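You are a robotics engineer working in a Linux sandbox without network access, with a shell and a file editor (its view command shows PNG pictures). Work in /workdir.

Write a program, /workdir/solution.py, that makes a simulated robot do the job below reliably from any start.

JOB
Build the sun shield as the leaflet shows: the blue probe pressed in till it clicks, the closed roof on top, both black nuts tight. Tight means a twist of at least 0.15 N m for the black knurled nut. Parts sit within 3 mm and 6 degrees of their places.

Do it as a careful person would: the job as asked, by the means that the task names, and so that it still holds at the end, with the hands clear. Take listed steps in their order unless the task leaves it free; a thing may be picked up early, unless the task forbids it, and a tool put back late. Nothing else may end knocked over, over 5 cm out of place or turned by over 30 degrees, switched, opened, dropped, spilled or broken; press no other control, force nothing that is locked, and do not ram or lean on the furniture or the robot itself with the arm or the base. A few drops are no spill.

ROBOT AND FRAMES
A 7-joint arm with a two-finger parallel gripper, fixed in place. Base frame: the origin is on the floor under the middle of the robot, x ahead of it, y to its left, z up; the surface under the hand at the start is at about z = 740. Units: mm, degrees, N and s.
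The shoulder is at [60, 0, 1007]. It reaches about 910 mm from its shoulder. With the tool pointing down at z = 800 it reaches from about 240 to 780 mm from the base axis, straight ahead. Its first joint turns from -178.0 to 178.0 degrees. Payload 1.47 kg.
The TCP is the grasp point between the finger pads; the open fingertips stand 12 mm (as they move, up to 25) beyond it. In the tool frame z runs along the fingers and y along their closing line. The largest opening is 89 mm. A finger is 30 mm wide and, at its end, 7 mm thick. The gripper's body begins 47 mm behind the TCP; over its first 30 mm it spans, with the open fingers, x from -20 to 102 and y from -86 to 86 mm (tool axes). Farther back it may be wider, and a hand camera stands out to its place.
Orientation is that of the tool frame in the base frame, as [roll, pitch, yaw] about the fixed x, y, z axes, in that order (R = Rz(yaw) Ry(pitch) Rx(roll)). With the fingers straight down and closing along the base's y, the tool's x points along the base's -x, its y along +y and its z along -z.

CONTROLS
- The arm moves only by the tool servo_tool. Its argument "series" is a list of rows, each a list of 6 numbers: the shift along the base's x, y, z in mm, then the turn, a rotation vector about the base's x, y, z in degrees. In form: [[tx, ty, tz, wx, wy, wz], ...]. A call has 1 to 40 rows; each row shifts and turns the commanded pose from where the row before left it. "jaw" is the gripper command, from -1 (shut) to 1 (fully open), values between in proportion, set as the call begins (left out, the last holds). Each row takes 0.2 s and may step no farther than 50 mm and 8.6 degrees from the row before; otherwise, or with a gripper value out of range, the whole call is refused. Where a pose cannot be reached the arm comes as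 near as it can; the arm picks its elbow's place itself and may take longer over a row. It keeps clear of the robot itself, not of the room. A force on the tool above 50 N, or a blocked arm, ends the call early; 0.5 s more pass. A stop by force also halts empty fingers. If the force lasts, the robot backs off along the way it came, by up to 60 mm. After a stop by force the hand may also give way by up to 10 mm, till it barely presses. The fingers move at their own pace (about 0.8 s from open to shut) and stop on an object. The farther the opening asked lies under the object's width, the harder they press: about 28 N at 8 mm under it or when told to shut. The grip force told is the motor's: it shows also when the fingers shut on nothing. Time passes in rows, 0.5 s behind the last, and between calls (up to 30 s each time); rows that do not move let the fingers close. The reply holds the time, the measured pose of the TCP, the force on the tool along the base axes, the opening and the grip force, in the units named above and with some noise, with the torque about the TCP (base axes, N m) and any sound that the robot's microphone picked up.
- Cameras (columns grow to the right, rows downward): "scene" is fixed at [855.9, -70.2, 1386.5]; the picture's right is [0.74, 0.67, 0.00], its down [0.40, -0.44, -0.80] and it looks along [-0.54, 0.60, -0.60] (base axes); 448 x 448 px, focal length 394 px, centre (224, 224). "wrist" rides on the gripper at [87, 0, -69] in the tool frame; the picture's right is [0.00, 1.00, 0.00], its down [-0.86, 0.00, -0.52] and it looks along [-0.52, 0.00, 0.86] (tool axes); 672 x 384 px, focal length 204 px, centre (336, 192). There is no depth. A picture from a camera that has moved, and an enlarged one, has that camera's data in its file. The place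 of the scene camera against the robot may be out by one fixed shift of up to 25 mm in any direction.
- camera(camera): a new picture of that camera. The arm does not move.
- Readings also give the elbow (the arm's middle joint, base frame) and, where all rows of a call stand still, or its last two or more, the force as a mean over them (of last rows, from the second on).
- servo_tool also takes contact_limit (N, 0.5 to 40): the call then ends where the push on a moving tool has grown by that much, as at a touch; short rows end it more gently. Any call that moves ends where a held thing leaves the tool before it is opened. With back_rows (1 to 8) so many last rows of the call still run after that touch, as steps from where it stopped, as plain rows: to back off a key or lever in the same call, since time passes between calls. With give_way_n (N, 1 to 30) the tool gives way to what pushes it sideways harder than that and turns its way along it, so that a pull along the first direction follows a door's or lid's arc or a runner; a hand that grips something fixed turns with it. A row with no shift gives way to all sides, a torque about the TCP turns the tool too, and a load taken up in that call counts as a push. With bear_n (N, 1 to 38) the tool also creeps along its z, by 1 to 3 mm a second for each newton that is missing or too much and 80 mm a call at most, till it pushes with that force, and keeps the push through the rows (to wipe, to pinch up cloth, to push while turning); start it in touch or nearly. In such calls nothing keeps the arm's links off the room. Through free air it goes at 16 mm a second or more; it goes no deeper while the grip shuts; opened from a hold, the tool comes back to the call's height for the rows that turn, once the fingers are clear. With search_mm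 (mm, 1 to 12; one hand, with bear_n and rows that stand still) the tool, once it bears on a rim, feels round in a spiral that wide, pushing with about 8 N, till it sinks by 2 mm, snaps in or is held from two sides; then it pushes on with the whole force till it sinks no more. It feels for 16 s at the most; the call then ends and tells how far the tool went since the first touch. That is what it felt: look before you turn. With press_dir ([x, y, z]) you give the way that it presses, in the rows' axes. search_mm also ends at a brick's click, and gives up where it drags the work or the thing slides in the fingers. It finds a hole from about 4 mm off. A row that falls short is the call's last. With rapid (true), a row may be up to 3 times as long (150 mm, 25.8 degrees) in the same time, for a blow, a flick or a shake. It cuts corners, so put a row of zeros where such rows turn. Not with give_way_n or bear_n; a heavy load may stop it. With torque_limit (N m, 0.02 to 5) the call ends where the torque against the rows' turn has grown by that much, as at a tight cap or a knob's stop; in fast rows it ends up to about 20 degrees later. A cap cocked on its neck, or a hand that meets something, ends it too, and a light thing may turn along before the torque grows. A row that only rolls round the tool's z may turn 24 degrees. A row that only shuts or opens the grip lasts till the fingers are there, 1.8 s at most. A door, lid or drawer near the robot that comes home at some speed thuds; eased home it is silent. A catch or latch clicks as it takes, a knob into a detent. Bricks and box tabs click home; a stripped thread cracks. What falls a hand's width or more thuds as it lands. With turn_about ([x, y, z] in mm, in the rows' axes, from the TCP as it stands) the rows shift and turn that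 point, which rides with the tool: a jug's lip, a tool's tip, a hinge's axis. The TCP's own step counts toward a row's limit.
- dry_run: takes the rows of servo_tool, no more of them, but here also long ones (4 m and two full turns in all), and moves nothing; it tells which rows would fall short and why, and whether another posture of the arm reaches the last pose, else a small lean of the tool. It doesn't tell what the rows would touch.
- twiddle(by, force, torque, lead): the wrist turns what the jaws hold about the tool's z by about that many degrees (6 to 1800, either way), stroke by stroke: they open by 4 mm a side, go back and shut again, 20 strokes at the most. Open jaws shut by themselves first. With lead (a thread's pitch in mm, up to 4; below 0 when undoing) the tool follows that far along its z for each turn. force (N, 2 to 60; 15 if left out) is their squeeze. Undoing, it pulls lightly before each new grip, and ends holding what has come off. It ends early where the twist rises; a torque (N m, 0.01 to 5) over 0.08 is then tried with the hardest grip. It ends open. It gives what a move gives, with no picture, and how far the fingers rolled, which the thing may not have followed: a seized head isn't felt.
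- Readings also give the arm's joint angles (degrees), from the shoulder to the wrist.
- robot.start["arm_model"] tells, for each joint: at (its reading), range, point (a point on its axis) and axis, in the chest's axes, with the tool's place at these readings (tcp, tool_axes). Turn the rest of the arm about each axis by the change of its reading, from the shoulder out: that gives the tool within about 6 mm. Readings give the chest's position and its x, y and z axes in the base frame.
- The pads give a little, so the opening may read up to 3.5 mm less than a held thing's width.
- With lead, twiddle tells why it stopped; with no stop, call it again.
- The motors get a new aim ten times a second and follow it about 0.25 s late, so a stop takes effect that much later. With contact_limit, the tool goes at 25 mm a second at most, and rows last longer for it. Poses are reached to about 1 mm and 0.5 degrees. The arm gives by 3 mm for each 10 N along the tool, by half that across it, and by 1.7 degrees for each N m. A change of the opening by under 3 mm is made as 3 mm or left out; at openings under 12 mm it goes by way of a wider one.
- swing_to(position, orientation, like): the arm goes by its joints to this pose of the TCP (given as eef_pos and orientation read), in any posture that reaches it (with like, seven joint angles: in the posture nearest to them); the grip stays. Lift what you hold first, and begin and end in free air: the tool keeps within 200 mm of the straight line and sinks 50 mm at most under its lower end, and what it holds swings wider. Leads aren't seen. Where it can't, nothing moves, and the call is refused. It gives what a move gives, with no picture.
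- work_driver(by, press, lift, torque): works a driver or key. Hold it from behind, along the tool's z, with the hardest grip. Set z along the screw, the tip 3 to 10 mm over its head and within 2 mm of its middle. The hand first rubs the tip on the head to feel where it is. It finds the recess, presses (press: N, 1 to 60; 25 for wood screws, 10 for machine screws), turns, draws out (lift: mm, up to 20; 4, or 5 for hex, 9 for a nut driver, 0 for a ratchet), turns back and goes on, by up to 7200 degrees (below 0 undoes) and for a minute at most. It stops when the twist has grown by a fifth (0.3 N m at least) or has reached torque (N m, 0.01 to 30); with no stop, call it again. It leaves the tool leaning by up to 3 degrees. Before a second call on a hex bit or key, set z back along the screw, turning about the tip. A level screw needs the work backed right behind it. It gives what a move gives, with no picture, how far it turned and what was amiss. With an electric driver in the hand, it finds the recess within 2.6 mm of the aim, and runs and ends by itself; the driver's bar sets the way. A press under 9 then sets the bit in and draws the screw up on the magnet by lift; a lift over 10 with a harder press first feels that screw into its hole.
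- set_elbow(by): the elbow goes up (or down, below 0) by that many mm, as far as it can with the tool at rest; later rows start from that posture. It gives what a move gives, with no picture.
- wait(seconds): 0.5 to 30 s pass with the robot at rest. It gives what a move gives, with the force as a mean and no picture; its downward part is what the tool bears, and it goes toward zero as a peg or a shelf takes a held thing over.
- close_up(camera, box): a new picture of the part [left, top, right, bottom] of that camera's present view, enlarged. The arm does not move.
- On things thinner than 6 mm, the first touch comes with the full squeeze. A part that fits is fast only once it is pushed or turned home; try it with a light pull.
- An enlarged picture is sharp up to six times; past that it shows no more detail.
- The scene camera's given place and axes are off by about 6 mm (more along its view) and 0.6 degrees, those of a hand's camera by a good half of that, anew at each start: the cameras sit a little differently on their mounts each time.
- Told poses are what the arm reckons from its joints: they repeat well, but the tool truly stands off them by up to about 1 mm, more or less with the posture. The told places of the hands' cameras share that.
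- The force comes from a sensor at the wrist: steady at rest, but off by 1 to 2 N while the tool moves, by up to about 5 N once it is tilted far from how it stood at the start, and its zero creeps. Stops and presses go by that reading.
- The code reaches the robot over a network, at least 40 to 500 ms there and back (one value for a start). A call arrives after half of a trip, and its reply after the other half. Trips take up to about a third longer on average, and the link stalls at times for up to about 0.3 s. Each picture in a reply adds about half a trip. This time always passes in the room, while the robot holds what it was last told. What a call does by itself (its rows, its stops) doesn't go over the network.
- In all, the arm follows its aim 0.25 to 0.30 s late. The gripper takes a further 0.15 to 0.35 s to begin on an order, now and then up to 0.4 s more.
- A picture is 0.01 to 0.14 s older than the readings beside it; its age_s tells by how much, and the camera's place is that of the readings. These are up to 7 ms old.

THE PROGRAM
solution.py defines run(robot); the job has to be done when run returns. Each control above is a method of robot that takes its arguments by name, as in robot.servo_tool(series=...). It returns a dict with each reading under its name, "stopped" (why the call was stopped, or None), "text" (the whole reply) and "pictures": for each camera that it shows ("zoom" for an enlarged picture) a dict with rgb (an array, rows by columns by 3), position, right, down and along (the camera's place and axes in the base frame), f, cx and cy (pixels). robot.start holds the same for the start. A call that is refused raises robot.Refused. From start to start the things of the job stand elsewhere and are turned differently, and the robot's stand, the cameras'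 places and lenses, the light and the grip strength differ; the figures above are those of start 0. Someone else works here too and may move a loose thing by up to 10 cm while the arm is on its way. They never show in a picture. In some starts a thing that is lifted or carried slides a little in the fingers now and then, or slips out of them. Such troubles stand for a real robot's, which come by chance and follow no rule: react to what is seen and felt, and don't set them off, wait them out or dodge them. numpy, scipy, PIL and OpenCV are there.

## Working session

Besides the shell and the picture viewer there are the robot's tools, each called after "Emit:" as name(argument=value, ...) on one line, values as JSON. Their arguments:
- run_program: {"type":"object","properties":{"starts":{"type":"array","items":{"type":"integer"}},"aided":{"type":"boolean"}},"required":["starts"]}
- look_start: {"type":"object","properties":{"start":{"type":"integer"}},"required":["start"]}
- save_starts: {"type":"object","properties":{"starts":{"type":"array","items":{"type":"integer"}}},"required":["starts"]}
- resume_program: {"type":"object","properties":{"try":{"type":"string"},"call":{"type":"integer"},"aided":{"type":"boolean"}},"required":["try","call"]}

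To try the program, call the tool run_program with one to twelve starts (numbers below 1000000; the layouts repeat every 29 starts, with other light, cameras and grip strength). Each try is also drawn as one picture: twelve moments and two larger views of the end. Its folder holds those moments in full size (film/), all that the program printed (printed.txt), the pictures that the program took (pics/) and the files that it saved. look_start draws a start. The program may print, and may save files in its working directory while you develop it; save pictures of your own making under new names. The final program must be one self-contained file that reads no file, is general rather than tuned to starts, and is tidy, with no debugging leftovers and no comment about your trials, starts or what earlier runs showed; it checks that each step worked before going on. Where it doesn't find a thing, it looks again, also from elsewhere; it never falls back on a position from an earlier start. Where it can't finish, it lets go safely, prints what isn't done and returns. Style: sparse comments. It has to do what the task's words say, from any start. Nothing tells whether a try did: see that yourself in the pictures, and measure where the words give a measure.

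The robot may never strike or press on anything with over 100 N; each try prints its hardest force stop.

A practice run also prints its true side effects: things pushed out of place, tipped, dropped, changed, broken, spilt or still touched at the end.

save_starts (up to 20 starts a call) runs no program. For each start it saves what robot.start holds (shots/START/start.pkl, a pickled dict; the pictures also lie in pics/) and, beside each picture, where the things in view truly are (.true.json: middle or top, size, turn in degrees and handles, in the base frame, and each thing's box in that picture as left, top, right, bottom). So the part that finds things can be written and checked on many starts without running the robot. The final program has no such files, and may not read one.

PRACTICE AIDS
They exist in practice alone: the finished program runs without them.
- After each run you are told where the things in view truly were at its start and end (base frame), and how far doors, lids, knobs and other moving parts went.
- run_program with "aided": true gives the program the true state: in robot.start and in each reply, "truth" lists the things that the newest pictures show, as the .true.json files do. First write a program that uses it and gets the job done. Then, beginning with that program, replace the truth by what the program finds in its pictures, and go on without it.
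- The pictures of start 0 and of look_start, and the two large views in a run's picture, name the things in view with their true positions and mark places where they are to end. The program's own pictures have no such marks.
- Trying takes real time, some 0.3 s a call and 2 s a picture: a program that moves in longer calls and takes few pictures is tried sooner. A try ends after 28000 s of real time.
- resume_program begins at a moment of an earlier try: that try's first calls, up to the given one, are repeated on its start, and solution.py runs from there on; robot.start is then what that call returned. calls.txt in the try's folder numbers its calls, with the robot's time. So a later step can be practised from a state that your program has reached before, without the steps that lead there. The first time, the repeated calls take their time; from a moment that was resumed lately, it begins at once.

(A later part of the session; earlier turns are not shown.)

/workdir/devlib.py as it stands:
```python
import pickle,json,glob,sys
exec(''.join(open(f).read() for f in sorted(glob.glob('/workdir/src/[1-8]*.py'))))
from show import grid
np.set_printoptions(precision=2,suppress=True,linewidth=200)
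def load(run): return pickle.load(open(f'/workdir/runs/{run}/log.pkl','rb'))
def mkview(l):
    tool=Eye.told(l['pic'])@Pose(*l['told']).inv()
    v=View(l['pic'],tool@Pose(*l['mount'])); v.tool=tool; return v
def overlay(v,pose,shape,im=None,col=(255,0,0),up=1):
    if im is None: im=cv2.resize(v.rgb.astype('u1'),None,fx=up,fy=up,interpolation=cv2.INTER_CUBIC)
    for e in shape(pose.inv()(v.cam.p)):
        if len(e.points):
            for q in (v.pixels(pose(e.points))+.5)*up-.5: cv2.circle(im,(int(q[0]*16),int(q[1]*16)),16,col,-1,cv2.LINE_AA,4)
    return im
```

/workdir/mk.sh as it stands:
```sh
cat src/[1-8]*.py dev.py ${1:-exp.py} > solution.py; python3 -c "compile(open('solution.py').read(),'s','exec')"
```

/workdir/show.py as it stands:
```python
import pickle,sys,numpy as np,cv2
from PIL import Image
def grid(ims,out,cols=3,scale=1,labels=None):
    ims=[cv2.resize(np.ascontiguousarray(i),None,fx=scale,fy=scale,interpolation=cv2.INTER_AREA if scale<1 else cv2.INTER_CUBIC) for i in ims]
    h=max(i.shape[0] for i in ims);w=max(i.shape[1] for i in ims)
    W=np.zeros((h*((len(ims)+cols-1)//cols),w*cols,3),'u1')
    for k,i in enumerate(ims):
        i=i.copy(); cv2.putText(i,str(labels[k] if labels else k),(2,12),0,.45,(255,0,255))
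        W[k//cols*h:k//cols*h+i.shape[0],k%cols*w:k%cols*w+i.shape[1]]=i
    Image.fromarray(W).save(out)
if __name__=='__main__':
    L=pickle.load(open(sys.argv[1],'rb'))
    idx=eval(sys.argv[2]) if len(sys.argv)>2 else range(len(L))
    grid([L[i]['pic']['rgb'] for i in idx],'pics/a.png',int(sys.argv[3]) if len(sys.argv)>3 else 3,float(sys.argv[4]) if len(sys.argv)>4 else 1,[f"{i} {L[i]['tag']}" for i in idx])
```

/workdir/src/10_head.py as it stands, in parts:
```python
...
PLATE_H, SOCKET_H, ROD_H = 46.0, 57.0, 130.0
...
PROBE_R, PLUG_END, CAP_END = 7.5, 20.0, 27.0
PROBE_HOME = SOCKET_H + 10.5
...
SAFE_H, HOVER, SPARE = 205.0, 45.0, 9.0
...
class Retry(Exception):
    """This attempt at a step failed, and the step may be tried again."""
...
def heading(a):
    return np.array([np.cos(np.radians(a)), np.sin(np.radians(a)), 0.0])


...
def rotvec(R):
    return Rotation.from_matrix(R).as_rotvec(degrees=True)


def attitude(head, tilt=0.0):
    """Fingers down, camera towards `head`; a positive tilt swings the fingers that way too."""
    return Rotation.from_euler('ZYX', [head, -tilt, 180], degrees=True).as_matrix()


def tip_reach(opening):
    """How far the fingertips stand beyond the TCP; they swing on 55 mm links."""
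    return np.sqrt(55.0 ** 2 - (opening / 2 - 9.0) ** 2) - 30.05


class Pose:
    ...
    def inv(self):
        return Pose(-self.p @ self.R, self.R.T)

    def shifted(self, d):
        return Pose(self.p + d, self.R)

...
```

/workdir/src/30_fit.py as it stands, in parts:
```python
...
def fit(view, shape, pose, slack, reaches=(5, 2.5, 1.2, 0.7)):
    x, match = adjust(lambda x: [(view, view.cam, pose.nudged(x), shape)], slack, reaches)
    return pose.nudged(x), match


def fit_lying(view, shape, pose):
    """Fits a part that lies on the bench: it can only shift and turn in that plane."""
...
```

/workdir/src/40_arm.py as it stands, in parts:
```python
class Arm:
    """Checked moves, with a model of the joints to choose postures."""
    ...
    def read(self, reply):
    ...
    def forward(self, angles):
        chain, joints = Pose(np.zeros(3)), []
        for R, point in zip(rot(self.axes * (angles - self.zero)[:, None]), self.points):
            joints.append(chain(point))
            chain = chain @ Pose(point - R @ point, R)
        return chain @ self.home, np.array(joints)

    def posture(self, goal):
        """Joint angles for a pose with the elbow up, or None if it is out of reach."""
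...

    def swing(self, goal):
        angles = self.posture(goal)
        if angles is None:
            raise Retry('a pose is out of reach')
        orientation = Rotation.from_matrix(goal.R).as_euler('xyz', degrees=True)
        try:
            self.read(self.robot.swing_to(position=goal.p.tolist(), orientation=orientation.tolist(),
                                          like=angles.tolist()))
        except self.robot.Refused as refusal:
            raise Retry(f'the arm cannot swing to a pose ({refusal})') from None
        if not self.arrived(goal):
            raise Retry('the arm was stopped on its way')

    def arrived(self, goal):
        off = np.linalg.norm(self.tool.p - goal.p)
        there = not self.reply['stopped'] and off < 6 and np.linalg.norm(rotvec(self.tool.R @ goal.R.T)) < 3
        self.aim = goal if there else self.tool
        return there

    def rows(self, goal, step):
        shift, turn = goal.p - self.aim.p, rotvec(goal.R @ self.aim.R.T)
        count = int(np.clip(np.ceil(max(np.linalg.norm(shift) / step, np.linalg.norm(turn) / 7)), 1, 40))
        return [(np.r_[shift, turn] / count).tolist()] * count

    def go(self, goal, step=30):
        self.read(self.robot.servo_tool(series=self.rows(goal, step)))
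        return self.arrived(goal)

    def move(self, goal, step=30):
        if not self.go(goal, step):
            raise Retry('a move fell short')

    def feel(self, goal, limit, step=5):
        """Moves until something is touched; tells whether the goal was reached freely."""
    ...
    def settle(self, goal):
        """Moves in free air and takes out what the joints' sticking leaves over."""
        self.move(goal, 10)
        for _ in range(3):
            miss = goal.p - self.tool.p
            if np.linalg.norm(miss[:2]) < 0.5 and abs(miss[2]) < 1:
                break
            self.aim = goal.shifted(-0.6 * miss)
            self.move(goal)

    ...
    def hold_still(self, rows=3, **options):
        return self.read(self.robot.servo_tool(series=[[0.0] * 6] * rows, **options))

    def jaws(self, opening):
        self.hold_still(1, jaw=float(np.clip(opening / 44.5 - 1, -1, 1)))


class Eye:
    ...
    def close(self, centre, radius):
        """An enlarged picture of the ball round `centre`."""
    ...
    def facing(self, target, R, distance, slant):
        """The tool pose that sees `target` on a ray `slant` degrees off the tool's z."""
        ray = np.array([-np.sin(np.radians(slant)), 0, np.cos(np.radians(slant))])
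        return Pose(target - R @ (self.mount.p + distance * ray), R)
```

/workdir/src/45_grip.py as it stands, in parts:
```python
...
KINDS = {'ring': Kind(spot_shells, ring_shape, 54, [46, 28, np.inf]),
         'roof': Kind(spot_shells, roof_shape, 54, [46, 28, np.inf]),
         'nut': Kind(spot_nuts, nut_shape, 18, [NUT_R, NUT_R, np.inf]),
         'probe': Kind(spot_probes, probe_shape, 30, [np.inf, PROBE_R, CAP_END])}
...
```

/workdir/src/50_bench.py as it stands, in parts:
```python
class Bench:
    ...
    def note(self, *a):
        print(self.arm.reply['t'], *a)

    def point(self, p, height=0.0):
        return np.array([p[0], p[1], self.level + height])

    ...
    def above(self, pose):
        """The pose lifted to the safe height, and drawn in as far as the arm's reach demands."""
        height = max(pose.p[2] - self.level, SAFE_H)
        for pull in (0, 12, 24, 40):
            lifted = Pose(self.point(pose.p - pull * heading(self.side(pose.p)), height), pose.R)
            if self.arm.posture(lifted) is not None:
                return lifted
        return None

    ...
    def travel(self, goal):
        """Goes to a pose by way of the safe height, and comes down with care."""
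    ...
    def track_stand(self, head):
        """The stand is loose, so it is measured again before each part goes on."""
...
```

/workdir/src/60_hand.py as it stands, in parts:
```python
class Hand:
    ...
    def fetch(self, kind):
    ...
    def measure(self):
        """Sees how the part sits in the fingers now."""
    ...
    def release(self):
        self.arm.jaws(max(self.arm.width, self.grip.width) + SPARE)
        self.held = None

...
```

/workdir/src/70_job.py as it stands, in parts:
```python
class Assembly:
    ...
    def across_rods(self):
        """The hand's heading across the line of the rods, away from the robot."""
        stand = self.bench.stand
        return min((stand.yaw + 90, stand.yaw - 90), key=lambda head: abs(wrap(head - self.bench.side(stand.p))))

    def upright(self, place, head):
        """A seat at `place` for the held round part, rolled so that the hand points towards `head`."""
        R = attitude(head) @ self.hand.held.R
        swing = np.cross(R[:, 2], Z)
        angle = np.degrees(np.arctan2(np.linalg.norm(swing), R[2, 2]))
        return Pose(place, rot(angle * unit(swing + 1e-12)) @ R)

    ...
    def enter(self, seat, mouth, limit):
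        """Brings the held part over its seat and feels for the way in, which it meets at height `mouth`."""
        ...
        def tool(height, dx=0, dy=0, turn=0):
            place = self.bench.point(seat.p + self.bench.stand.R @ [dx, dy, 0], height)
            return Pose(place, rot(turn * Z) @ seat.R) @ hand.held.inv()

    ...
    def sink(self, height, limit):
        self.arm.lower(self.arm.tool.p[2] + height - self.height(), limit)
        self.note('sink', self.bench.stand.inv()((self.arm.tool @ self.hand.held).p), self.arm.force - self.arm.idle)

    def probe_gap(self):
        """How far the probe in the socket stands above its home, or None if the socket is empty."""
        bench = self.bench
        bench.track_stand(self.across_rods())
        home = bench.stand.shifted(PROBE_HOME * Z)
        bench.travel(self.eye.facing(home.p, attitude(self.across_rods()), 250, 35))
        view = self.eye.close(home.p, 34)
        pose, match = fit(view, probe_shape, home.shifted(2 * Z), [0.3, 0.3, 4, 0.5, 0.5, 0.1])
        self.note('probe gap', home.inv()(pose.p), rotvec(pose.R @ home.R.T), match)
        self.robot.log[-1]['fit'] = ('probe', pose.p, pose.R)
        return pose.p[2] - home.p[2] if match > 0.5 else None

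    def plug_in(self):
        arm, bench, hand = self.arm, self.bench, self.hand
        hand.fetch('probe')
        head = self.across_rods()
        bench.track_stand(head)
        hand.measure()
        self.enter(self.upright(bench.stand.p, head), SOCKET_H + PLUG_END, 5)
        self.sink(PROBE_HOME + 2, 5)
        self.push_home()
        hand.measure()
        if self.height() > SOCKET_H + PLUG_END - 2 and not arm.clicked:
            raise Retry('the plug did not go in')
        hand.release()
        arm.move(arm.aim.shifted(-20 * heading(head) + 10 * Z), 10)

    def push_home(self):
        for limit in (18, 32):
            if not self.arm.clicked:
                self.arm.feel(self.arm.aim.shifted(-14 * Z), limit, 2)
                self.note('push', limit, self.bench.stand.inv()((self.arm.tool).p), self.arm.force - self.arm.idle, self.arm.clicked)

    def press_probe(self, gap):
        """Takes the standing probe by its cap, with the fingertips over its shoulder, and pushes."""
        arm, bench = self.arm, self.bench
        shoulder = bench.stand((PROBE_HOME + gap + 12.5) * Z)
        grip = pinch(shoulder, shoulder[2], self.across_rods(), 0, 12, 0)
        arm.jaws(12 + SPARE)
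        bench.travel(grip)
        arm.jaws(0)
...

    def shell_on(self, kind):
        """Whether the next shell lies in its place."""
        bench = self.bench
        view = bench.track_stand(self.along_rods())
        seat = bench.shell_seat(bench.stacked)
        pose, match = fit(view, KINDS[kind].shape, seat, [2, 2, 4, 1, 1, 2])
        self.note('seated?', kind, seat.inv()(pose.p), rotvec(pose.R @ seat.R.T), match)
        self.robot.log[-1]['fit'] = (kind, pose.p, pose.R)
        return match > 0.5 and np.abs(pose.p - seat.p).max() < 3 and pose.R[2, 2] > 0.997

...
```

View /workdir/pics/a.png

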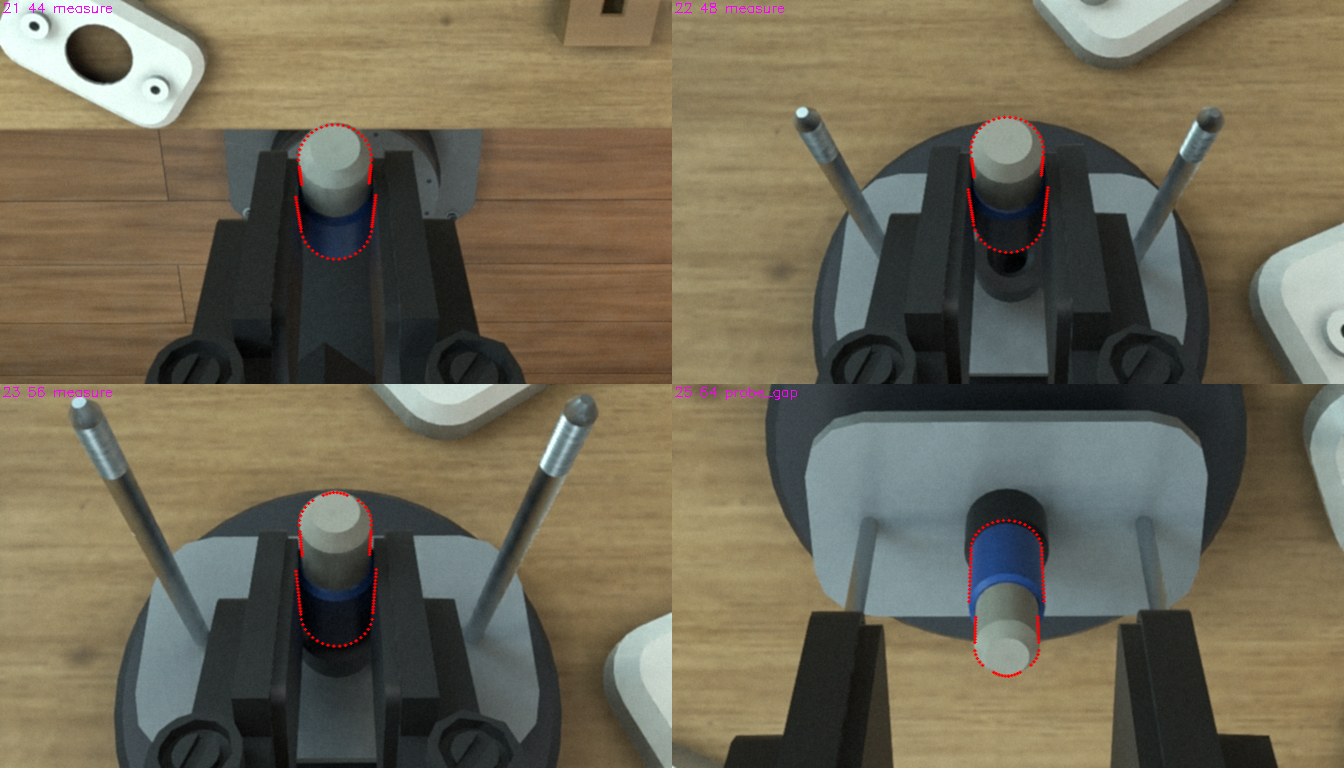

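```bash
cd /workdir && grep -n swing runs/011_start2/trace.txt | cut -c1-250 | head -30 | tail -18; cat > t_sw.py <<'E'
from devlib import *
class R: pass
r=R(); r.start=pickle.load(open('shots/2/start.pkl','rb')); arm=Arm(r)
def path(a,b):
    a,b=np.array(a,float),np.array(b,float)
    P=[arm.forward(a+(b-a)*t)[0] for t in np.linspace(0,1,11)]
    print(np.array([p.p[2] for p in P]).round(0))
path([61,-13,2,133,-1,57,18],[73,4,6,160,40,-52,-11])
path([52,13,0,104,0,60,7],[56,21,1,136,15,-43,-6])
E
python3 t_sw.py
```

```text
56:56 63.7 swing swing<travel<probe  [299.4, 410.2, 944.9] [179.5, -63.8, 45.4] F [0.3, -0.7, -0.2] [0.04, 0.01, 0.13] w 0.0 23.1 [ 73   5   6 159  41 -51 -12] 
77:77 86.8 swing swing<travel<probe  [312.2, 422.9, 945.0] [-179.9, 0.2, -45.1] F [-0.1, -0.1, 0.0] [0.02, -0.03, 0.0] w 0.0 23.8 [ 61   5  -2 114   0  60 104] 
83:83 98.6 swing swing<travel<survey  [272.1, 370.3, 1066.5] [-179.9, -16.0, 53.5] F [0.2, 0.0, -0.1] [0.01, 0.02, 0.02] w 0.0 22.5 [ 61 -23   0 128  -2  59   8] 
86:86 104.2 swing swing<travel<pick  [144.1, 418.6, 944.9] [179.8, 0.0, 150.1] F [0.0, 0.0, 0.1] [0.0, -0.01, 0.0] w 70.3 0.1 [ 77  -7   2 128   0  58 -72] 
97:97 116.7 swing swing<travel<run  [313.2, 420.2, 944.9] [-179.8, 0.1, 134.9] F [0.2, -0.1, 0.0] [0.01, 0.04, 0.01] w 56.0 27.6 [ 65   5  -6 114   1  61 -76] 
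110:110 137.4 swing swing<travel<survey  [272.1, 370.6, 1067.2] [179.9, -16.1, 53.4] F [0.2, 0.1, 0.3] [-0.02, 0.03, 0.02] w 66.1 0.0 [ 59 -23   2 128  -2  59   8] 
113:113 142.4 swing swing<travel<pick  [178.9, 596.0, 946.0] [179.9, 0.2, 70.0] F [0.3, -0.1, 0.2] [0.01, 0.04, 0.01] w 70.0 0.0 [77 28  2 82 -1 70  9] 
124:124 157.4 swing swing<travel<run  [314.7, 420.6, 945.3] [-179.8, 0.3, 134.7] F [0.2, 0.2, 0.0] [-0.03, 0.03, 0.01] w 56.0 28.0 [ 54   6   5 114  -1  61 -75] 
141:141 179.8 swing swing<travel<survey  [272.4, 370.8, 1066.9] [-179.8, -16.0, 53.7] F [0.5, 0.0, 0.2] [-0.01, 0.06, 0.03] w 66.1 0.0 [ 59 -23   2 128  -1  59   8] 
144:144 185.0 swing swing<travel<pick  [451.9, 484.0, 945.9] [-179.9, 0.1, 135.3] F [0.1, 0.2, 0.3] [-0.02, 0.01, 0.01] w 70.0 0.0 [ 50  32   2  77  -1  71 -84] 
155:155 198.6 swing swing<travel<run  [316.1, 421.0, 945.8] [-179.8, 0.3, 135.0] F [0.3, 0.3, 0.6] [-0.04, 0.04, 0.01] w 56.0 27.7 [ 52   6   7 114  -1  61 -76] 
172:172 219.2 swing swing<travel<survey  [273.0, 370.2, 1066.8] [-180.0, -15.9, 53.7] F [0.5, 0.3, 0.2] [-0.05, 0.08, 0.02] w 66.1 0.1 [ 59 -23   2 128  -1  59   7] 
175:175 223.8 swing swing<travel<pick  [213.8, 304.7, 945.3] [179.9, 0.1, 105.3] F [0.2, 0.2, 0.3] [-0.03, 0.02, 0.0] w 70.0 0.1 [ 62 -24   1 144   0  60 -42] 
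186:186 236.4 swing swing<travel<run  [315.4, 419.2, 945.4] [179.8, 0.3, 134.4] F [0.1, 0.3, 0.1] [-0.05, 0.01, 0.0] w 56.0 27.7 [ 60   5  -1 114   0  60 -75] 
199:199 253.0 swing swing<travel<survey  [272.1, 370.1, 1066.6] [-179.8, -16.2, 53.5] F [0.4, 0.3, -0.2] [-0.04, 0.06, 0.02] w 66.1 0.0 [ 59 -23   2 128  -1  59   8] 
202:202 257.1 swing swing<travel<pick  [397.8, 221.4, 944.3] [-179.9, 0.0, 29.4] F [0.5, 0.1, 0.5] [-0.03, 0.05, 0.0] w 40.0 0.1 [ 34 -11   0 133   0  58   4] 
213:213 268.5 swing swing<travel<run  [334.2, 403.3, 945.2] [-179.9, 0.0, 53.5] F [0.4, 0.3, 0.3] [-0.05, 0.04, 0.0] w 23.5 28.1 [ 55   5   1 115   0  60   2] 
230:230 440.9 swing swing<travel<survey  [272.2, 370.6, 1067.0] [-179.9, -16.1, 53.6] F [0.4, 0.4, 0.7] [-0.05, 0.04, 0.0] w 35.3 0.0 [ 59 -23   2 128  -2  59   8] 
[958. 944. 934. 928. 924. 922. 922. 925. 930. 938. 949.]
[952. 938. 927. 920. 915. 914. 915. 918. 924. 932. 943.]
```

```bash
cd /workdir && sed -n 40,45p runs/014_start2/trace.txt | cut -c1-250; cat > exp_swing.py <<'E'
def run(robot):
    arm=Arm(robot) if 'arm_model' in robot.start and 'wrist' else None
    P=np.array([312,423,740.]); home=arm.tool; j0=robot.start['joint angles']
    def sw(goal,like=True):
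        a=arm.posture(goal)
        kw=dict(like=a.tolist()) if like else {}
        try:
            r=robot.swing_to(position=goal.p.tolist(),orientation=Rotation.from_matrix(goal.R).as_euler('xyz',degrees=True).tolist(),**kw)
            arm.read(r); arm.aim=goal
            print('  ok',a,r['joint angles'],r['grip_width']); return True
        except robot.Refused as e:
            print('  REFUSED',a,e)
    for tilt,z,like in ((62,205,1),(62,205,0),(62,260,1),(50,205,1),(40,205,1),(30,205,1),(20,205,1)):
        print(tilt,z,like)
        if sw(Pose(P+z*Z-25*heading(45),attitude(45,tilt)),like):
            print(' then 62'); sw(Pose(P+205*Z-25*heading(45),attitude(45,62)))
            print(' back'); sw(home)
    goal=Pose(P+205*Z-25*heading(45),attitude(45,62))
    print(robot.dry_run(series=arm.rows(goal,10))['text'])
    print(arm.go(goal,10),arm.reply['text'])
E
sh mk.sh exp_swing.py
```

```text
40 54.0 servo go<move<pick  [455.6, 313.1, 795.8] [179.9, 27.9, 105.1] F [-0.2, -0.1, 0.0] [0.02, -0.02, 0.02] w 14.8 27.5 [ 46  31   2 105 -27  63 -41] 
41 56.0 servo go<rise<travel  [455.1, 312.7, 944.8] [179.9, 28.0, 105.1] F [-0.1, -0.1, 0.2] [0.04, 0.0, 0.01] w 14.8 28.1 [ 46  19   4  97 -24  82 -48] 
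42 58.3 swing swing<travel<view_stand  [252.2, 363.4, 962.4] [-179.7, -4.0, 45.1] F [0.2, -0.3, 0.0] [0.04, 0.04, 0.01] w 14.8 28.4 [ 62 -14   0 133  -1  57  18] 
43    pic 20 close<view_stand<track_stand
44    pic 21 close<measure<plug_in
45 61.8 swing swing<travel<put_down  [386.7, 296.1, 945.8] [179.9, 28.2, 150.2] F [-0.1, -0.2, -0.1] [0.02, -0.01, 0.02] w 14.8 27.5 [ 59  -6  -4 131 -34  57 -76] 
```

Emit:
resume_program(try="014_start2", call=42, aided=true)

```text
start 2: the program ran to its end; ended at 72 s after 15 calls; force stops 0; side effects: sh probe is still touched; picture: runs/015_start2/film.png
truly, at the start (base frame, mm): white louvre ring middle [140.0, 420.0, 749.0], turned 149.0 degrees; white louvre ring middle [180.0, 601.0, 749.0], turned 70.0 degrees; white louvre ring middle [450.0, 487.0, 749.0], turned 133.0 degrees; white shield roof middle [214.0, 306.0, 749.0], turned 105.0 degrees; blue air probe middle [458.0, 304.0, 747.0], turned 105.0 degrees; black knurled nut middle [224.0, 503.0, 747.0], turned -131.0 degrees; black knurled nut middle [397.0, 223.0, 747.0], turned -155.0 degrees; wooden probe holder middle [327.0, 260.0, 747.0], turned -45.0 degrees; shield stand middle [313.0, 423.0, 805.0], turned -45.0 degrees
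truly, at the end (base frame, mm): white louvre ring middle [140.0, 420.0, 749.0], turned 149.0 degrees; white louvre ring middle [180.0, 601.0, 749.0], turned 70.0 degrees; white louvre ring middle [450.0, 487.0, 749.0], turned 133.0 degrees; white shield roof middle [214.0, 306.0, 749.0], turned 105.0 degrees; blue air probe middle [311.0, 423.0, 936.0], turned -135.0 degrees; black knurled nut middle [224.0, 503.0, 747.0], turned -131.0 degrees; black knurled nut middle [397.0, 223.0, 747.0], turned -155.0 degrees; shield stand middle [313.0, 423.0, 805.0], turned -45.0 degrees; wooden probe holder middle [327.0, 260.0, 747.0], turned -45.0 degrees; shield leaflet middle [550.0, 691.0, 873.0], turned -46.0 degrees; scrap tray middle [223.0, 753.0, 754.0], turned -45.0 degrees
62 205 1
  REFUSED [ 79.8    2.28   0.   159.81  42.74 -47.96 -13.68] it found no way there; nothing moved
62 205 0
  ok [ 79.8    2.28   0.   159.81  42.74 -47.96 -13.68] [-15.9, -28.7, 84.3, 164.4, 7.0, -36.3, 29.8] 14.8
 then 62
  ok [ 79.8    2.28   0.   159.81  42.74 -47.96 -13.68] [64.8, 2.3, 15.1, 159.7, 43.3, -48.1, -14.8] 14.8
 back
  REFUSED [ 62.6  -13.7   -0.   133.09  -1.1   56.7   18.05] it found no way there; nothing moved
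62 260 1
  ok [ 83.26  -8.42   0.   155.58  59.04 -39.61 -31.79] [81.3, -8.5, 1.9, 155.4, 59.4, -39.2, -31.8] 14.8
 then 62
  ok [ 79.8    2.28   0.   159.81  42.74 -47.96 -13.68] [79.7, 2.6, 0.0, 159.8, 42.2, -48.3, -13.2] 14.8
 back
  REFUSED [ 62.6  -13.7   -0.   133.09  -1.1   56.7   18.05] it found no way there; nothing moved
50 205 1
  ok [ 82.27  -4.1    0.   150.28  72.24 -29.15 -43.79] [80.4, -4.0, 1.9, 150.2, 72.3, -29.1, -43.7] 14.8
 then 62
  ok [ 79.8    2.28   0.   159.81  42.74 -47.96 -13.68] [79.3, 2.5, 0.7, 159.7, 43.0, -48.3, -13.8] 14.8
 back
  REFUSED [ 62.6  -13.7   -0.   133.09  -1.1   56.7   18.05] it found no way there; nothing moved
40 205 1
  REFUSED [ 56.04 -14.25  -0.   149.98 -55.99   8.54  64.19] it found no way there; nothing moved
30 205 1
  REFUSED [ 60.49 -13.61  -0.   146.48 -23.52  19.55  35.79] it found no way there; nothing moved
20 205 1
  REFUSED [ 61.49 -10.38  -0.   138.68 -10.31  32.89  24.22] it found no way there; nothing moved
every row is in reach
True t: 72.2
eef_pos: [294.1, 405.6, 944.9]
orientation: [179.7, -62.1, 45.1]
ft_force: [0.5, -0.6, -0.4]
mean force: [0.45, -0.52, -0.41]
wrist_torque: [0.05, 0.02, 0.13]
grip_width: 14.8
finger_force: 27.9
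joint angles: [79.3, 2.5, 0.7, 159.7, 43.1, -48.2, -13.8]
elbow: [71.1, 64.1, 1297.0]
joints allow a turn about the tool's z of: [190.0, -160.0]
chest position: [-0.1, -0.0, 1006.9]
chest axes: [[1.0, 0.0, 0.0], [0.0, 1.0, 0.0], [0.0, 0.0, 1.0]]
```

```bash
cd /workdir && cat > ed.py <<'E'
def sub(f,a,b,cnt=1):
    f='/workdir/src/'+f; s=open(f).read(); assert a in s,(f,a); open(f,'w').write(s.replace(a,b,cnt))
def between(f,a,b,new):
    f='/workdir/src/'+f; s=open(f).read(); i=s.index(a); j=s.index(b,i+1) if b else len(s); open(f,'w').write(s[:i]+new+s[j:])
E
python3 - <<'E'
from ed import *
between('40_arm.py','    def swing(','    def rows(','''    def swing(self, goal):
        angles = self.posture(goal)
        if angles is None:
            raise Retry('a pose is out of reach')
        pose = {'position': goal.p.tolist(),
                'orientation': Rotation.from_matrix(goal.R).as_euler('xyz', degrees=True).tolist()}
        # Where there is no direct way to the wanted posture, there may be one by way of another.
        for postures in ([{'like': angles.tolist()}], [{}, {'like': angles.tolist()}]):
            try:
                for posture in postures:
                    self.read(self.robot.swing_to(**pose, **posture))
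                    if not self.arrived(goal):
                        raise Retry('the arm was stopped on its way')
                return
            except self.robot.Refused:
                print('   refused',postures,self.reply['joint angles'])
        self.move(goal)

    def arrived(self, goal):
        stopped = self.reply['stopped']
        self.aim = self.tool if stopped else goal
        return (not stopped and np.linalg.norm(self.tool.p - goal.p) < 6
                and np.linalg.norm(rotvec(self.tool.R @ goal.R.T)) < 3)

''')
sub('50_bench.py','''        height = max(pose.p[2] - self.level, SAFE_H)
''','''        height = max(pose.p[2] - self.level, SAFE_H + 55 * (pose.R[2, 2] > -0.6))
''')
sub('50_bench.py','''        for _ in range(3):
            if arm.tool.p[2] > self.level + SAFE_H - 8:
                return
            top = self.above(arm.aim) or Pose(self.point(arm.aim.p, SAFE_H), arm.aim.R)
''','''        for _ in range(3):
            top = self.above(arm.aim) or Pose(self.point(arm.aim.p, SAFE_H), arm.aim.R)
            if arm.tool.p[2] > top.p[2] - 8:
                return
''')
between('70_job.py','    def probe_gap','    def shell_on','''    def probe_gap(self):
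        """How far the probe in the socket stands above its home, or None if the socket is empty."""
        bench, head = self.bench, self.across_rods()
        bench.track_stand(head)
        bench.travel(self.eye.facing(bench.stand(PROBE_HOME * Z), attitude(head, 12), 245, 47))
        view = self.eye.close(bench.stand(55 * Z), 48)
        home = fit_lying(view, stand_shape, bench.stand)[0].shifted(PROBE_HOME * Z)
        pose, match = fit(view, probe_shape, home.shifted(2 * Z), [0.05, 0.05, 4, 1, 1, 0.1])
        self.note('probe gap', bench.stand.inv()(home.p), home.inv()(pose.p), rotvec(pose.R @ home.R.T), match)
        self.robot.log[-1]['fit'] = ('probe', pose.p, pose.R)
        return pose.p[2] - home.p[2] if match > 0.5 else None

    def plug_in(self):
        arm, bench, hand = self.arm, self.bench, self.hand
        hand.fetch('probe')
        head = self.across_rods()
        bench.track_stand(head)
        hand.measure()
        self.enter(self.upright(bench.stand.p, head), SOCKET_H + PLUG_END, 5)
        self.sink(PROBE_HOME + 2, 7)
        hand.release()
        arm.move(arm.aim.shifted(-20 * heading(head) + 10 * Z), 10)

    def press_probe(self, gap):
        """Pushes on the cap with shut fingertips, whose edge lies the way that the arm yields."""
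        arm, bench = self.arm, self.bench
        arm.jaws(0)
        cap = bench.stand((PROBE_HOME + gap + CAP_END) * Z)
        bench.travel(Pose(cap + (tip_reach(0) + 5) * Z, attitude(self.across_rods())))
        arm.feel(arm.aim.shifted(-10 * Z), 2, 1)
        for force in (8, 14, 20, 30):
            arm.hold_still(5, bear_n=force)
            self.note('press', force, bench.stand.inv()(arm.tool([0, 0, tip_reach(0)])), arm.force, arm.clicked)
            if arm.clicked:
                break
        arm.aim = arm.tool

    def insert_probe(self, again):
        gap = self.probe_gap() if again else None
        if gap is None:
            self.arm.clicked = False
            self.plug_in()
            gap = self.probe_gap()
        if gap is not None and (gap > 2 or not self.arm.clicked):
            self.press_probe(gap)
            gap = self.probe_gap()
        if gap is None or gap > 2:
            raise Retry('the probe is not home')

''')
E
sh mk.sh
```

```text
(no output)
```

Emit:
run_program(starts=[2,8], aided=true)

```text
start 2: the program ran to its end; ended at 129 s after 95 calls; force stops 0; side effects: none; picture: runs/016_start2/film.png
truly, at the start (base frame, mm): white louvre ring middle [140.0, 420.0, 749.0], turned 149.0 degrees; white louvre ring middle [180.0, 601.0, 749.0], turned 70.0 degrees; white louvre ring middle [450.0, 487.0, 749.0], turned 133.0 degrees; white shield roof middle [214.0, 306.0, 749.0], turned 105.0 degrees; blue air probe middle [458.0, 304.0, 747.0], turned 105.0 degrees; black knurled nut middle [224.0, 503.0, 747.0], turned -131.0 degrees; black knurled nut middle [397.0, 223.0, 747.0], turned -155.0 degrees; wooden probe holder middle [327.0, 260.0, 747.0], turned -45.0 degrees; shield stand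 middle [313.0, 423.0, 805.0], turned -45.0 degrees
truly, at the end (base frame, mm): white louvre ring middle [140.0, 420.0, 749.0], turned 149.0 degrees; white louvre ring middle [180.0, 601.0, 749.0], turned 70.0 degrees; white louvre ring middle [450.0, 487.0, 749.0], turned 133.0 degrees; white shield roof middle [214.0, 306.0, 749.0], turned 105.0 degrees; blue air probe middle [312.0, 423.0, 817.0], turned -134.0 degrees; black knurled nut middle [224.0, 503.0, 747.0], turned -131.0 degrees; black knurled nut middle [397.0, 223.0, 747.0], turned -155.0 degrees
32.3 calibrate [-0.02 -1.43 -3.2   0.15  0.52 -0.12  2.37  4.45  0.72  0.01] 0.8784596871239471 4
32.3 stand [312.22 423.17 740.72] -44.99479216517638
36.7 locate probe [458.33 300.99 748.22] [-0.89  1.82  0.  ] 1.0
36.7 grip probe 15 True 0 1.5 104.98105791138592
46.3 locate probe [457.91 301.68 748.22] [-0.43  0.69  0.  ] 0.9659090909090909
48.6 locate probe [458.   301.31 748.22] [ 0.09 -0.36  0.  ] 0.9204545454545454
50.8 locate probe [457.97 301.4  748.22] [-0.03  0.08  0.  ] 0.7159090909090909
58.0 track [-0.11  0.24  0.  ] 0.03603786460746505 0.9693877551020408
58.0 held [ 0.1   0.18 25.71] [-1.   -0.49  0.61 -0.21  0.09 -0.14] 0.881578947368421 0.881578947368421 0.8947368421052632
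   refused [{'like': [82.52500876238199, -8.397192674223412, 4.382994694260131e-17, 155.33311062040534, 57.97491519848949, -38.88176294617934, -31.205704644820734]}] [62.8, -13.4, 0.0, 132.6, -1.3, 57.1, 18.4]
72.0 held [-0.01  0.15 25.92] [-0.86 -0.03  1.04 -0.02 -0.36 -0.02] 0.868421052631579 0.868421052631579 0.7733333333333333
77.8 enter (0, 0, 0) [ 0.38 -0.86 76.99] [ 0.06 -0.64  0.28]
78.6 held [ 0.56 -0.12 25.05] [-0.35 -0.27  0.13 -0.13 -1.74 -0.09] 0.7894736842105263 0.7894736842105263 0.6842105263157895
81.8 enter (0, 0, 0) [-0.03 -0.66 75.23] [ 0.06 -0.04  1.18]
82.7 held [ 0.12 -0.15 24.82] [-0.66 -0.03  0.01 -0.1  -2.99 -0.08] 0.7466666666666667 0.7466666666666667 0.6103896103896104
85.5 enter (0, 1.1, 0) [ 0.24  1.04 77.37] [0.16 0.06 0.18]
86.4 held [ 0.03 -0.13 24.89] [-0.4   0.02  0.4  -0.05 -0.3  -0.05] 0.7333333333333333 0.7333333333333333 0.6
89.5 enter (0, -1.1, 0) [-0.17 -1.25 73.52] [-0.04  0.36 -0.92]
90.6 sink [-0.17 -1.32 73.32] [-1.14 -1.64  5.18]
98.5 track [ 0.2  -0.15  0.  ] 0.0023449661710230885 0.9591836734693877
102.8 probe gap [ 0.02  0.06 67.5 ] [-0.02 -0.    4.94] [-0.6  -0.69  0.  ] 0.22727272727272727
probe: the probe is not home; trying again.
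106.5 track [-0.1 -0.1  0. ] 0.029807469930858588 0.9693877551020408
111.6 probe gap [ 0.11 -0.01 67.5 ] [-0.02 -0.    4.96] [-0.56 -0.66  0.  ] 0.23863636363636365
GIVEUP no loose probe was found

start 8: the program ran to its end; ended at 140 s after 107 calls; force stops 0; side effects: none; picture: runs/016_start8/film.png
truly, at the start (base frame, mm): white louvre ring middle [283.0, 480.0, 749.0], turned -78.0 degrees; white louvre ring middle [584.0, 545.0, 749.0], turned 169.0 degrees; white louvre ring middle [331.0, 658.0, 749.0], turned 89.0 degrees; white shield roof middle [541.0, 407.0, 749.0], turned 157.0 degrees; blue air probe middle [644.0, 403.0, 747.0], turned -71.0 degrees; black knurled nut middle [552.0, 633.0, 747.0], turned -87.0 degrees; black knurled nut middle [561.0, 302.0, 747.0], turned 7.0 degrees
truly, at the end (base frame, mm): white louvre ring middle [283.0, 480.0, 749.0], turned -78.0 degrees; white louvre ring middle [584.0, 545.0, 749.0], turned 169.0 degrees; white louvre ring middle [331.0, 658.0, 749.0], turned 89.0 degrees; white shield roof middle [541.0, 407.0, 749.0], turned 157.0 degrees; blue air probe middle [454.0, 494.0, 815.0], turned -130.0 degrees; black knurled nut middle [552.0, 633.0, 747.0], turned -87.0 degrees; black knurled nut middle [561.0, 302.0, 747.0], turned 7.0 degrees; black clamp knob middle [247.0, 940.0, 849.0], turned -45.0 degrees; orange battery cover middle [247.0, 940.0, 829.0], turned -45.0 degrees
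28.0 calibrate [ 0.43  1.39 -6.45  0.29  0.11  0.24  2.76  3.51  0.61  0.1 ] 0.8854489164086687 4
28.0 stand [453.43 494.13 740.61] -44.89998690239995
31.9 locate probe [642.62 407.18 748.11] [-0.81  2.05  0.  ] 1.0
31.9 grip probe 15 True 0 8.4 -71.15474162083589
42.1 locate probe [642.54 406.57 748.11] [-0.08 -0.6   0.  ] 0.8160919540229885
44.3 locate probe [642.84 407.08 748.11] [0.31 0.5  0.  ] 0.5862068965517241
46.0 locate probe [642.76 408.47 748.11] [0.22 1.9  0.  ] 0.5517241379310345
53.7 track [0.04 0.3  0.  ] -0.07212077454522614 0.9693877551020408
53.7 held [-0.35  0.16 25.12] [-0.89 -0.06 -0.06  0.01  0.14  0.01] 0.8552631578947368 0.8552631578947368 0.868421052631579
65.4 held [ 0.07  0.24 24.87] [ 0.07  0.08  0.16  0.02 -0.55  0.01] 0.7631578947368421 0.7631578947368421 0.76
68.4 enter (0, 0, 0) [ 0.29 -0.03 75.87] [-0.5  -0.58  1.19]
69.3 held [-0.11  0.05 24.43] [-0.23 -0.19 -0.39 -0.07 -3.59 -0.05] 0.7763157894736842 0.7763157894736842 0.6666666666666666
72.2 enter (0, 0, 0) [ 0.53 -0.14 75.48] [-0.2   0.22  0.49]
73.0 held [-0.13  0.12 23.92] [ 0.07  0.07 -0.62  0.01 -3.74  0.01] 0.7066666666666667 0.7066666666666667 0.7066666666666667
75.8 enter (0, 1.1, 0) [-0.06  0.97 75.53] [-0.1   0.32  0.09]
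76.7 held [ 0.18  0.12 23.57] [ 0.65  0.01 -0.74 -0.   -0.72 -0.  ] 0.6 0.6 0.6
79.5 enter (0, -1.1, 0) [ 0.43 -1.19 73.87] [-1.3  -1.58  4.19]
80.4 sink [ 0.36 -0.81 73.55] [-1.3  -1.38  4.89]
88.3 track [ 0.   -0.51  0.  ] 0.029691475699735292 0.9744897959183674
91.8 probe gap [-0.1   0.06 67.5 ] [-0.02 -0.    7.61] [-0.34 -0.05  0.  ] 0.9310344827586207
103.2 press 8 [-1.    1.68 99.38] [-0.15  0.11  4.79] False
104.8 press 14 [-0.83  3.62 97.78] [-0.34  0.19 11.41] False
106.4 press 20 [-1.33  5.41 97.28] [-0.88 -0.35 18.13] False
108.1 press 30 [-1.65  8.21 96.79] [-1.36 -0.8  26.68] False
112.9 track [-0.11  0.03  0.  ] 0.01418059449588327 0.9795918367346939
116.5 probe gap [ 0.06  0.1  67.5 ] [0. 0. 2.] [0. 0. 0.] 0.0
probe: the probe is not home; trying again.
119.3 track [0.17 0.09 0.  ] 0.06613073125978985 0.9744897959183674
122.8 probe gap [-0.23 -0.34 67.5 ] [0. 0. 2.] [0. 0. 0.] 0.0
GIVEUP no loose probe was found
```

```bash
cd /workdir && sed -n 50,95p runs/016_start8/trace.txt | cut -c1-300; python3 - <<'E'
from devlib import *
ims=[];lab=[]
for run,idx in (('016_start8',[23,25,27,29]),('016_start2',[25,27])):
    L=load(run)
    for i in idx:
        l=L[i]; im=l['pic']['rgb']
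        if 'fit' in l: k,p,R=l['fit']; im=overlay(mkview(l),Pose(p,R),KINDS[k].shape)
        ims.append(im); lab.append(f"{run} {i} {l['tag']}")
grid(ims,'pics/a.png',2,1,lab)
E
```

```text
50 68.4 servo feel<enter<plug_in {'contact_limit': 5} [438.1, 478.6, 827.8] [-179.7, -62.6, 44.8] F [-0.6, -0.7, 0.8] [-0.01, -0.03, -0.01] w 14.7 26.8 [ 53  40   4 131  14 -54  -5] ["stopped in row 6: the force on the tool changed by as much as was asked; the commanded pose now lies on the row's li
51 69.3 servo go<move<enter  [437.9, 478.6, 833.1] [-179.6, -62.6, 44.8] F [-0.2, -0.1, -0.5] [0.03, -0.06, -0.01] w 14.7 27.2 [ 53  39   4 131  14 -53  -5] 
52    pic 23 close<measure<enter
53 70.3 servo go<move<settle  [437.6, 478.1, 831.0] [-179.6, -66.0, 44.8] F [-1.0, -0.2, 0.1] [-0.02, -0.05, -0.06] w 14.7 26.4 [ 53  42   4 131  13 -59  -5] 
54 72.2 servo feel<enter<plug_in {'contact_limit': 5} [438.1, 478.0, 826.1] [-179.8, -66.4, 44.9] F [-0.3, 0.1, 0.1] [0.01, -0.06, -0.03] w 14.7 26.9 [ 53  43   4 130  13 -60  -5] ["stopped in row 6: the force on the tool changed by as much as was asked; the commanded pose now lies on the row's line
55 73.0 servo go<move<enter  [438.0, 478.0, 831.0] [-179.0, -65.9, 44.2] F [-0.1, -0.2, -0.8] [0.06, -0.09, 0.01] w 14.7 26.5 [ 53  42   4 131  13 -59  -4] 
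56    pic 24 close<measure<enter
57 74.0 servo go<move<settle  [438.6, 478.7, 828.9] [-179.2, -69.5, 44.3] F [-0.1, 0.4, -0.7] [0.03, -0.07, -0.04] w 14.7 27.1 [ 53  45   4 129  12 -64  -4] 
58 75.8 servo feel<enter<plug_in {'contact_limit': 5} [438.3, 479.1, 825.1] [-179.2, -69.5, 44.3] F [-0.2, 0.2, -0.3] [0.0, -0.05, -0.03] w 14.7 27.3 [ 53  46   4 129  12 -65  -4] ["stopped in row 6: the force on the tool changed by as much as was asked; the commanded pose now lies on the row's line
59 76.7 servo go<move<enter  [438.5, 479.2, 830.3] [-179.2, -69.5, 44.3] F [-0.2, 0.0, -0.7] [0.05, -0.09, -0.02] w 14.7 27.4 [ 53  45   4 129  12 -64  -4] 
60    pic 25 close<measure<enter
61 77.7 servo go<move<settle  [436.6, 477.7, 829.0] [-178.9, -70.3, 44.1] F [-0.4, -0.1, -0.2] [0.01, -0.04, -0.02] w 14.7 27.2 [ 53  46   4 129  12 -66  -4] 
62 79.5 servo feel<enter<plug_in {'contact_limit': 5} [437.0, 477.1, 823.0] [-178.9, -70.6, 44.0] F [-1.4, -1.7, 3.8] [0.04, -0.09, -0.02] w 14.7 26.3 [ 53  47   4 128  12 -67  -4] 
63 80.4 servo feel<lower<sink {'contact_limit': 7} [437.2, 477.4, 822.6] [-178.8, -70.8, 43.9] F [-1.4, -1.5, 4.5] [0.08, -0.13, -0.03] w 14.7 26.8 [ 53  47   4 128  12 -67  -4] 
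64 82.0 servo hold_still<jaws<release {'jaw': -0.46} [437.1, 477.3, 822.6] [-178.8, -70.8, 43.9] F [-0.29, -0.08, -0.18] [0.03, -0.06, 0.0] w 23.5 0.0 [ 53  47   4 128  12 -67  -4] 
65 83.3 servo go<move<plug_in  [422.6, 463.3, 829.1] [-179.9, -70.5, 45.0] F [-0.4, -0.2, -0.6] [0.07, -0.1, -0.01] w 23.9 0.1 [ 53  45   4 133  13 -69  -4] 
66 85.3 servo go<rise<travel  [422.1, 463.3, 1001.0] [-179.9, -70.5, 45.0] F [-0.7, -0.2, -0.6] [0.07, -0.12, -0.05] w 23.9 0.1 [ 54  12   6 141  20 -45 -11] 
67 88.3 swing swing<travel<view_stand  [394.4, 436.3, 959.0] [-179.9, -4.0, 45.1] F [0.1, 0.0, -0.3] [0.0, 0.01, 0.0] w 23.5 0.0 [ 52  13   0 104  -1  60   8] 
68    pic 26 close<view_stand<track_stand
69 90.0 swing swing<travel<probe_gap  [502.3, 543.9, 945.9] [179.9, -11.7, 45.2] F [-0.3, 0.1, -0.4] [0.0, -0.07, -0.01] w 23.9 0.2 [51 40  0 68 -2 61  7] 
70 91.8 servo feel<travel<probe_gap {'contact_limit': 6} [501.8, 543.8, 915.6] [179.8, -11.7, 45.1] F [-0.2, 0.0, -0.1] [0.01, -0.04, 0.0] w 23.5 0.0 [51 40  0 71 -2 57  7] 
71    pic 27 close<probe_gap<insert_probe
72 93.5 servo hold_still<jaws<press_probe {'jaw': -1.0} [501.8, 543.7, 916.1] [-179.8, -12.1, 45.1] F [-0.29, 0.0, -0.29] [0.0, -0.04, 0.0] w 0.0 22.5 [51 40  1 72 -2 56  7] 
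73 94.6 servo go<rise<travel  [502.0, 543.6, 944.6] [-179.8, -12.0, 45.1] F [0.0, 0.1, -0.7] [0.0, -0.02, 0.0] w 0.0 21.4 [51 39  1 69 -2 60  7] 
74 95.7 swing swing<travel<press_probe  [452.8, 494.3, 945.4] [-179.9, -0.2, 45.1] F [0.0, 0.2, -0.6] [-0.03, 0.01, 0.01] w 0.0 21.8 [50 33  2 74 -1 72  7] 
75 99.3 servo feel<travel<press_probe {'contact_limit': 6} [453.6, 493.7, 871.9] [-180.0, 0.0, 45.1] F [0.3, -0.3, -0.4] [0.05, 0.05, 0.0] w 0.0 21.9 [50 37  2 81 -1 62  7] 
76 101.5 servo feel<press_probe<insert_probe {'contact_limit': 2} [453.0, 493.9, 866.7] [-180.0, 0.0, 45.1] F [0.1, -0.3, 0.0] [0.06, 0.02, 0.0] w 0.0 21.0 [50 37  2 82 -1 61  7] ["stopped in row 8: the force on the tool changed by as much as was asked; the commanded pose now lies on the row's line,
77 103.2 servo hold_still<press_probe<insert_probe {'bear_n': 8} [453.7, 495.7, 864.2] [-179.9, -0.4, 45.1] F [-0.15, 0.11, 4.79] [0.03, 0.04, 0.0] w 0.0 21.5 [50 37  2 82 -1 60  7] 
78 104.8 servo hold_still<press_probe<insert_probe {'bear_n': 14} [455.1, 496.8, 862.6] [-179.8, -0.8, 45.2] F [-0.34, 0.19, 11.41] [0.02, 0.05, 0.0] w 0.0 21.3 [50 37  2 82 -1 60  7] 
79 106.4 servo hold_still<press_probe<insert_probe {'bear_n': 20} [455.9, 498.3, 862.1] [-179.8, -1.2, 45.2] F [-0.88, -0.35, 18.13] [0.01, 0.06, 0.01] w 0.0 21.1 [50 37  2 82 -1 59  7] 
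80 108.1 servo hold_still<press_probe<insert_probe {'bear_n': 30} [457.5, 500.3, 861.6] [-179.7, -1.8, 45.1] F [-1.36, -0.8, 26.68] [-0.01, 0.09, 0.01] w 0.0 20.7 [50 38  2 82 -1 58  7] 
81 109.7 servo go<rise<travel  [452.9, 493.7, 921.0] [-180.0, 0.0, 45.1] F [-0.1, 0.0, -0.6] [0.0, -0.01, 0.0] w 0.0 21.6 [50 34  2 77 -2 69  7] 
82 110.5 servo go<rise<travel  [452.9, 493.7, 920.6] [-180.0, 0.0, 45.1] F [-0.05, 0.08, -0.54] [-0.03, 0.01, 0.0] w 0.0 21.9 [50 34  2 77 -2 69  7] 
83 111.4 servo go<rise<travel  [452.9, 493.7, 920.7] [-180.0, 0.0, 45.1] F [-0.06, 0.07, -0.53] [-0.01, 0.0, 0.0] w 0.0 22.1 [50 34  2 77 -2 69  7] 
84 112.9 swing swing<travel<view_stand  [393.8, 435.7, 958.6] [179.9, -3.8, 45.1] F [-0.3, 0.1, -0.8] [0.0, -0.06, 0.0] w 0.0 21.7 [ 50  13   3 104  -2  60   8] 
85    pic 28 close<view_stand<track_stand
86 114.7 swing swing<travel<probe_gap  [502.4, 544.0, 944.8] [-179.9, -11.7, 45.1] F [-0.4, -0.1, -0.4] [0.03, -0.07, 0.0] w 0.0 21.5 [49 40  3 68 -3 61  8] 
87 116.5 servo feel<travel<probe_gap {'contact_limit': 6} [502.2, 544.0, 915.9] [-179.9, -11.8, 45.1] F [0.0, -0.3, -0.3] [0.05, -0.01, 0.01] w 0.0 22.2 [49 40  3 71 -4 57  8] 
88    pic 29 close<probe_gap<insert_probe
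89 117.7 servo go<rise<travel  [502.3, 544.2, 945.0] [-179.8, -11.9, 45.1] F [0.0, -0.3, -0.8] [0.05, -0.03, 0.0] w 0.0 22.2 [49 39  3 68 -4 61  8] 
90 119.3 swing swing<travel<view_stand  [393.8, 436.0, 958.5] [-179.9, -4.2, 45.2] F [0.1, -0.1, -0.6] [0.02, 0.01, 0.0] w 0.0 22.7 [ 48  12   5 104  -2  59   9] 
91    pic 30 close<view_stand<track_stand
92 121.0 swing swing<travel<probe_gap  [502.5, 544.6, 945.2] [-180.0, -12.0, 45.2] F [-0.4, 0.0, -0.5] [0.01, -0.07, -0.01] w 0.0 22.6 [50 39  1 68 -2 61  7] 
93 122.8 servo feel<travel<probe_gap {'contact_limit': 6} [502.3, 544.1, 915.7] [-180.0, -12.1, 45.2] F [-0.4, -0.1, -0.3] [0.02, -0.07, 0.0] w 0.0 22.0 [50 40  1 72 -2 56  7] 
94    pic 31 close<probe_gap<insert_probe
95 124.1 servo go<rise<travel  [502.2, 543.8, 945.0] [-180.0, -12.1, 45.2] F [-0.1, 0.1, -0.4] [0.0, -0.03, -0.01] w 0.0 22.1 [50 39  1 69 -2 60  7] 
```

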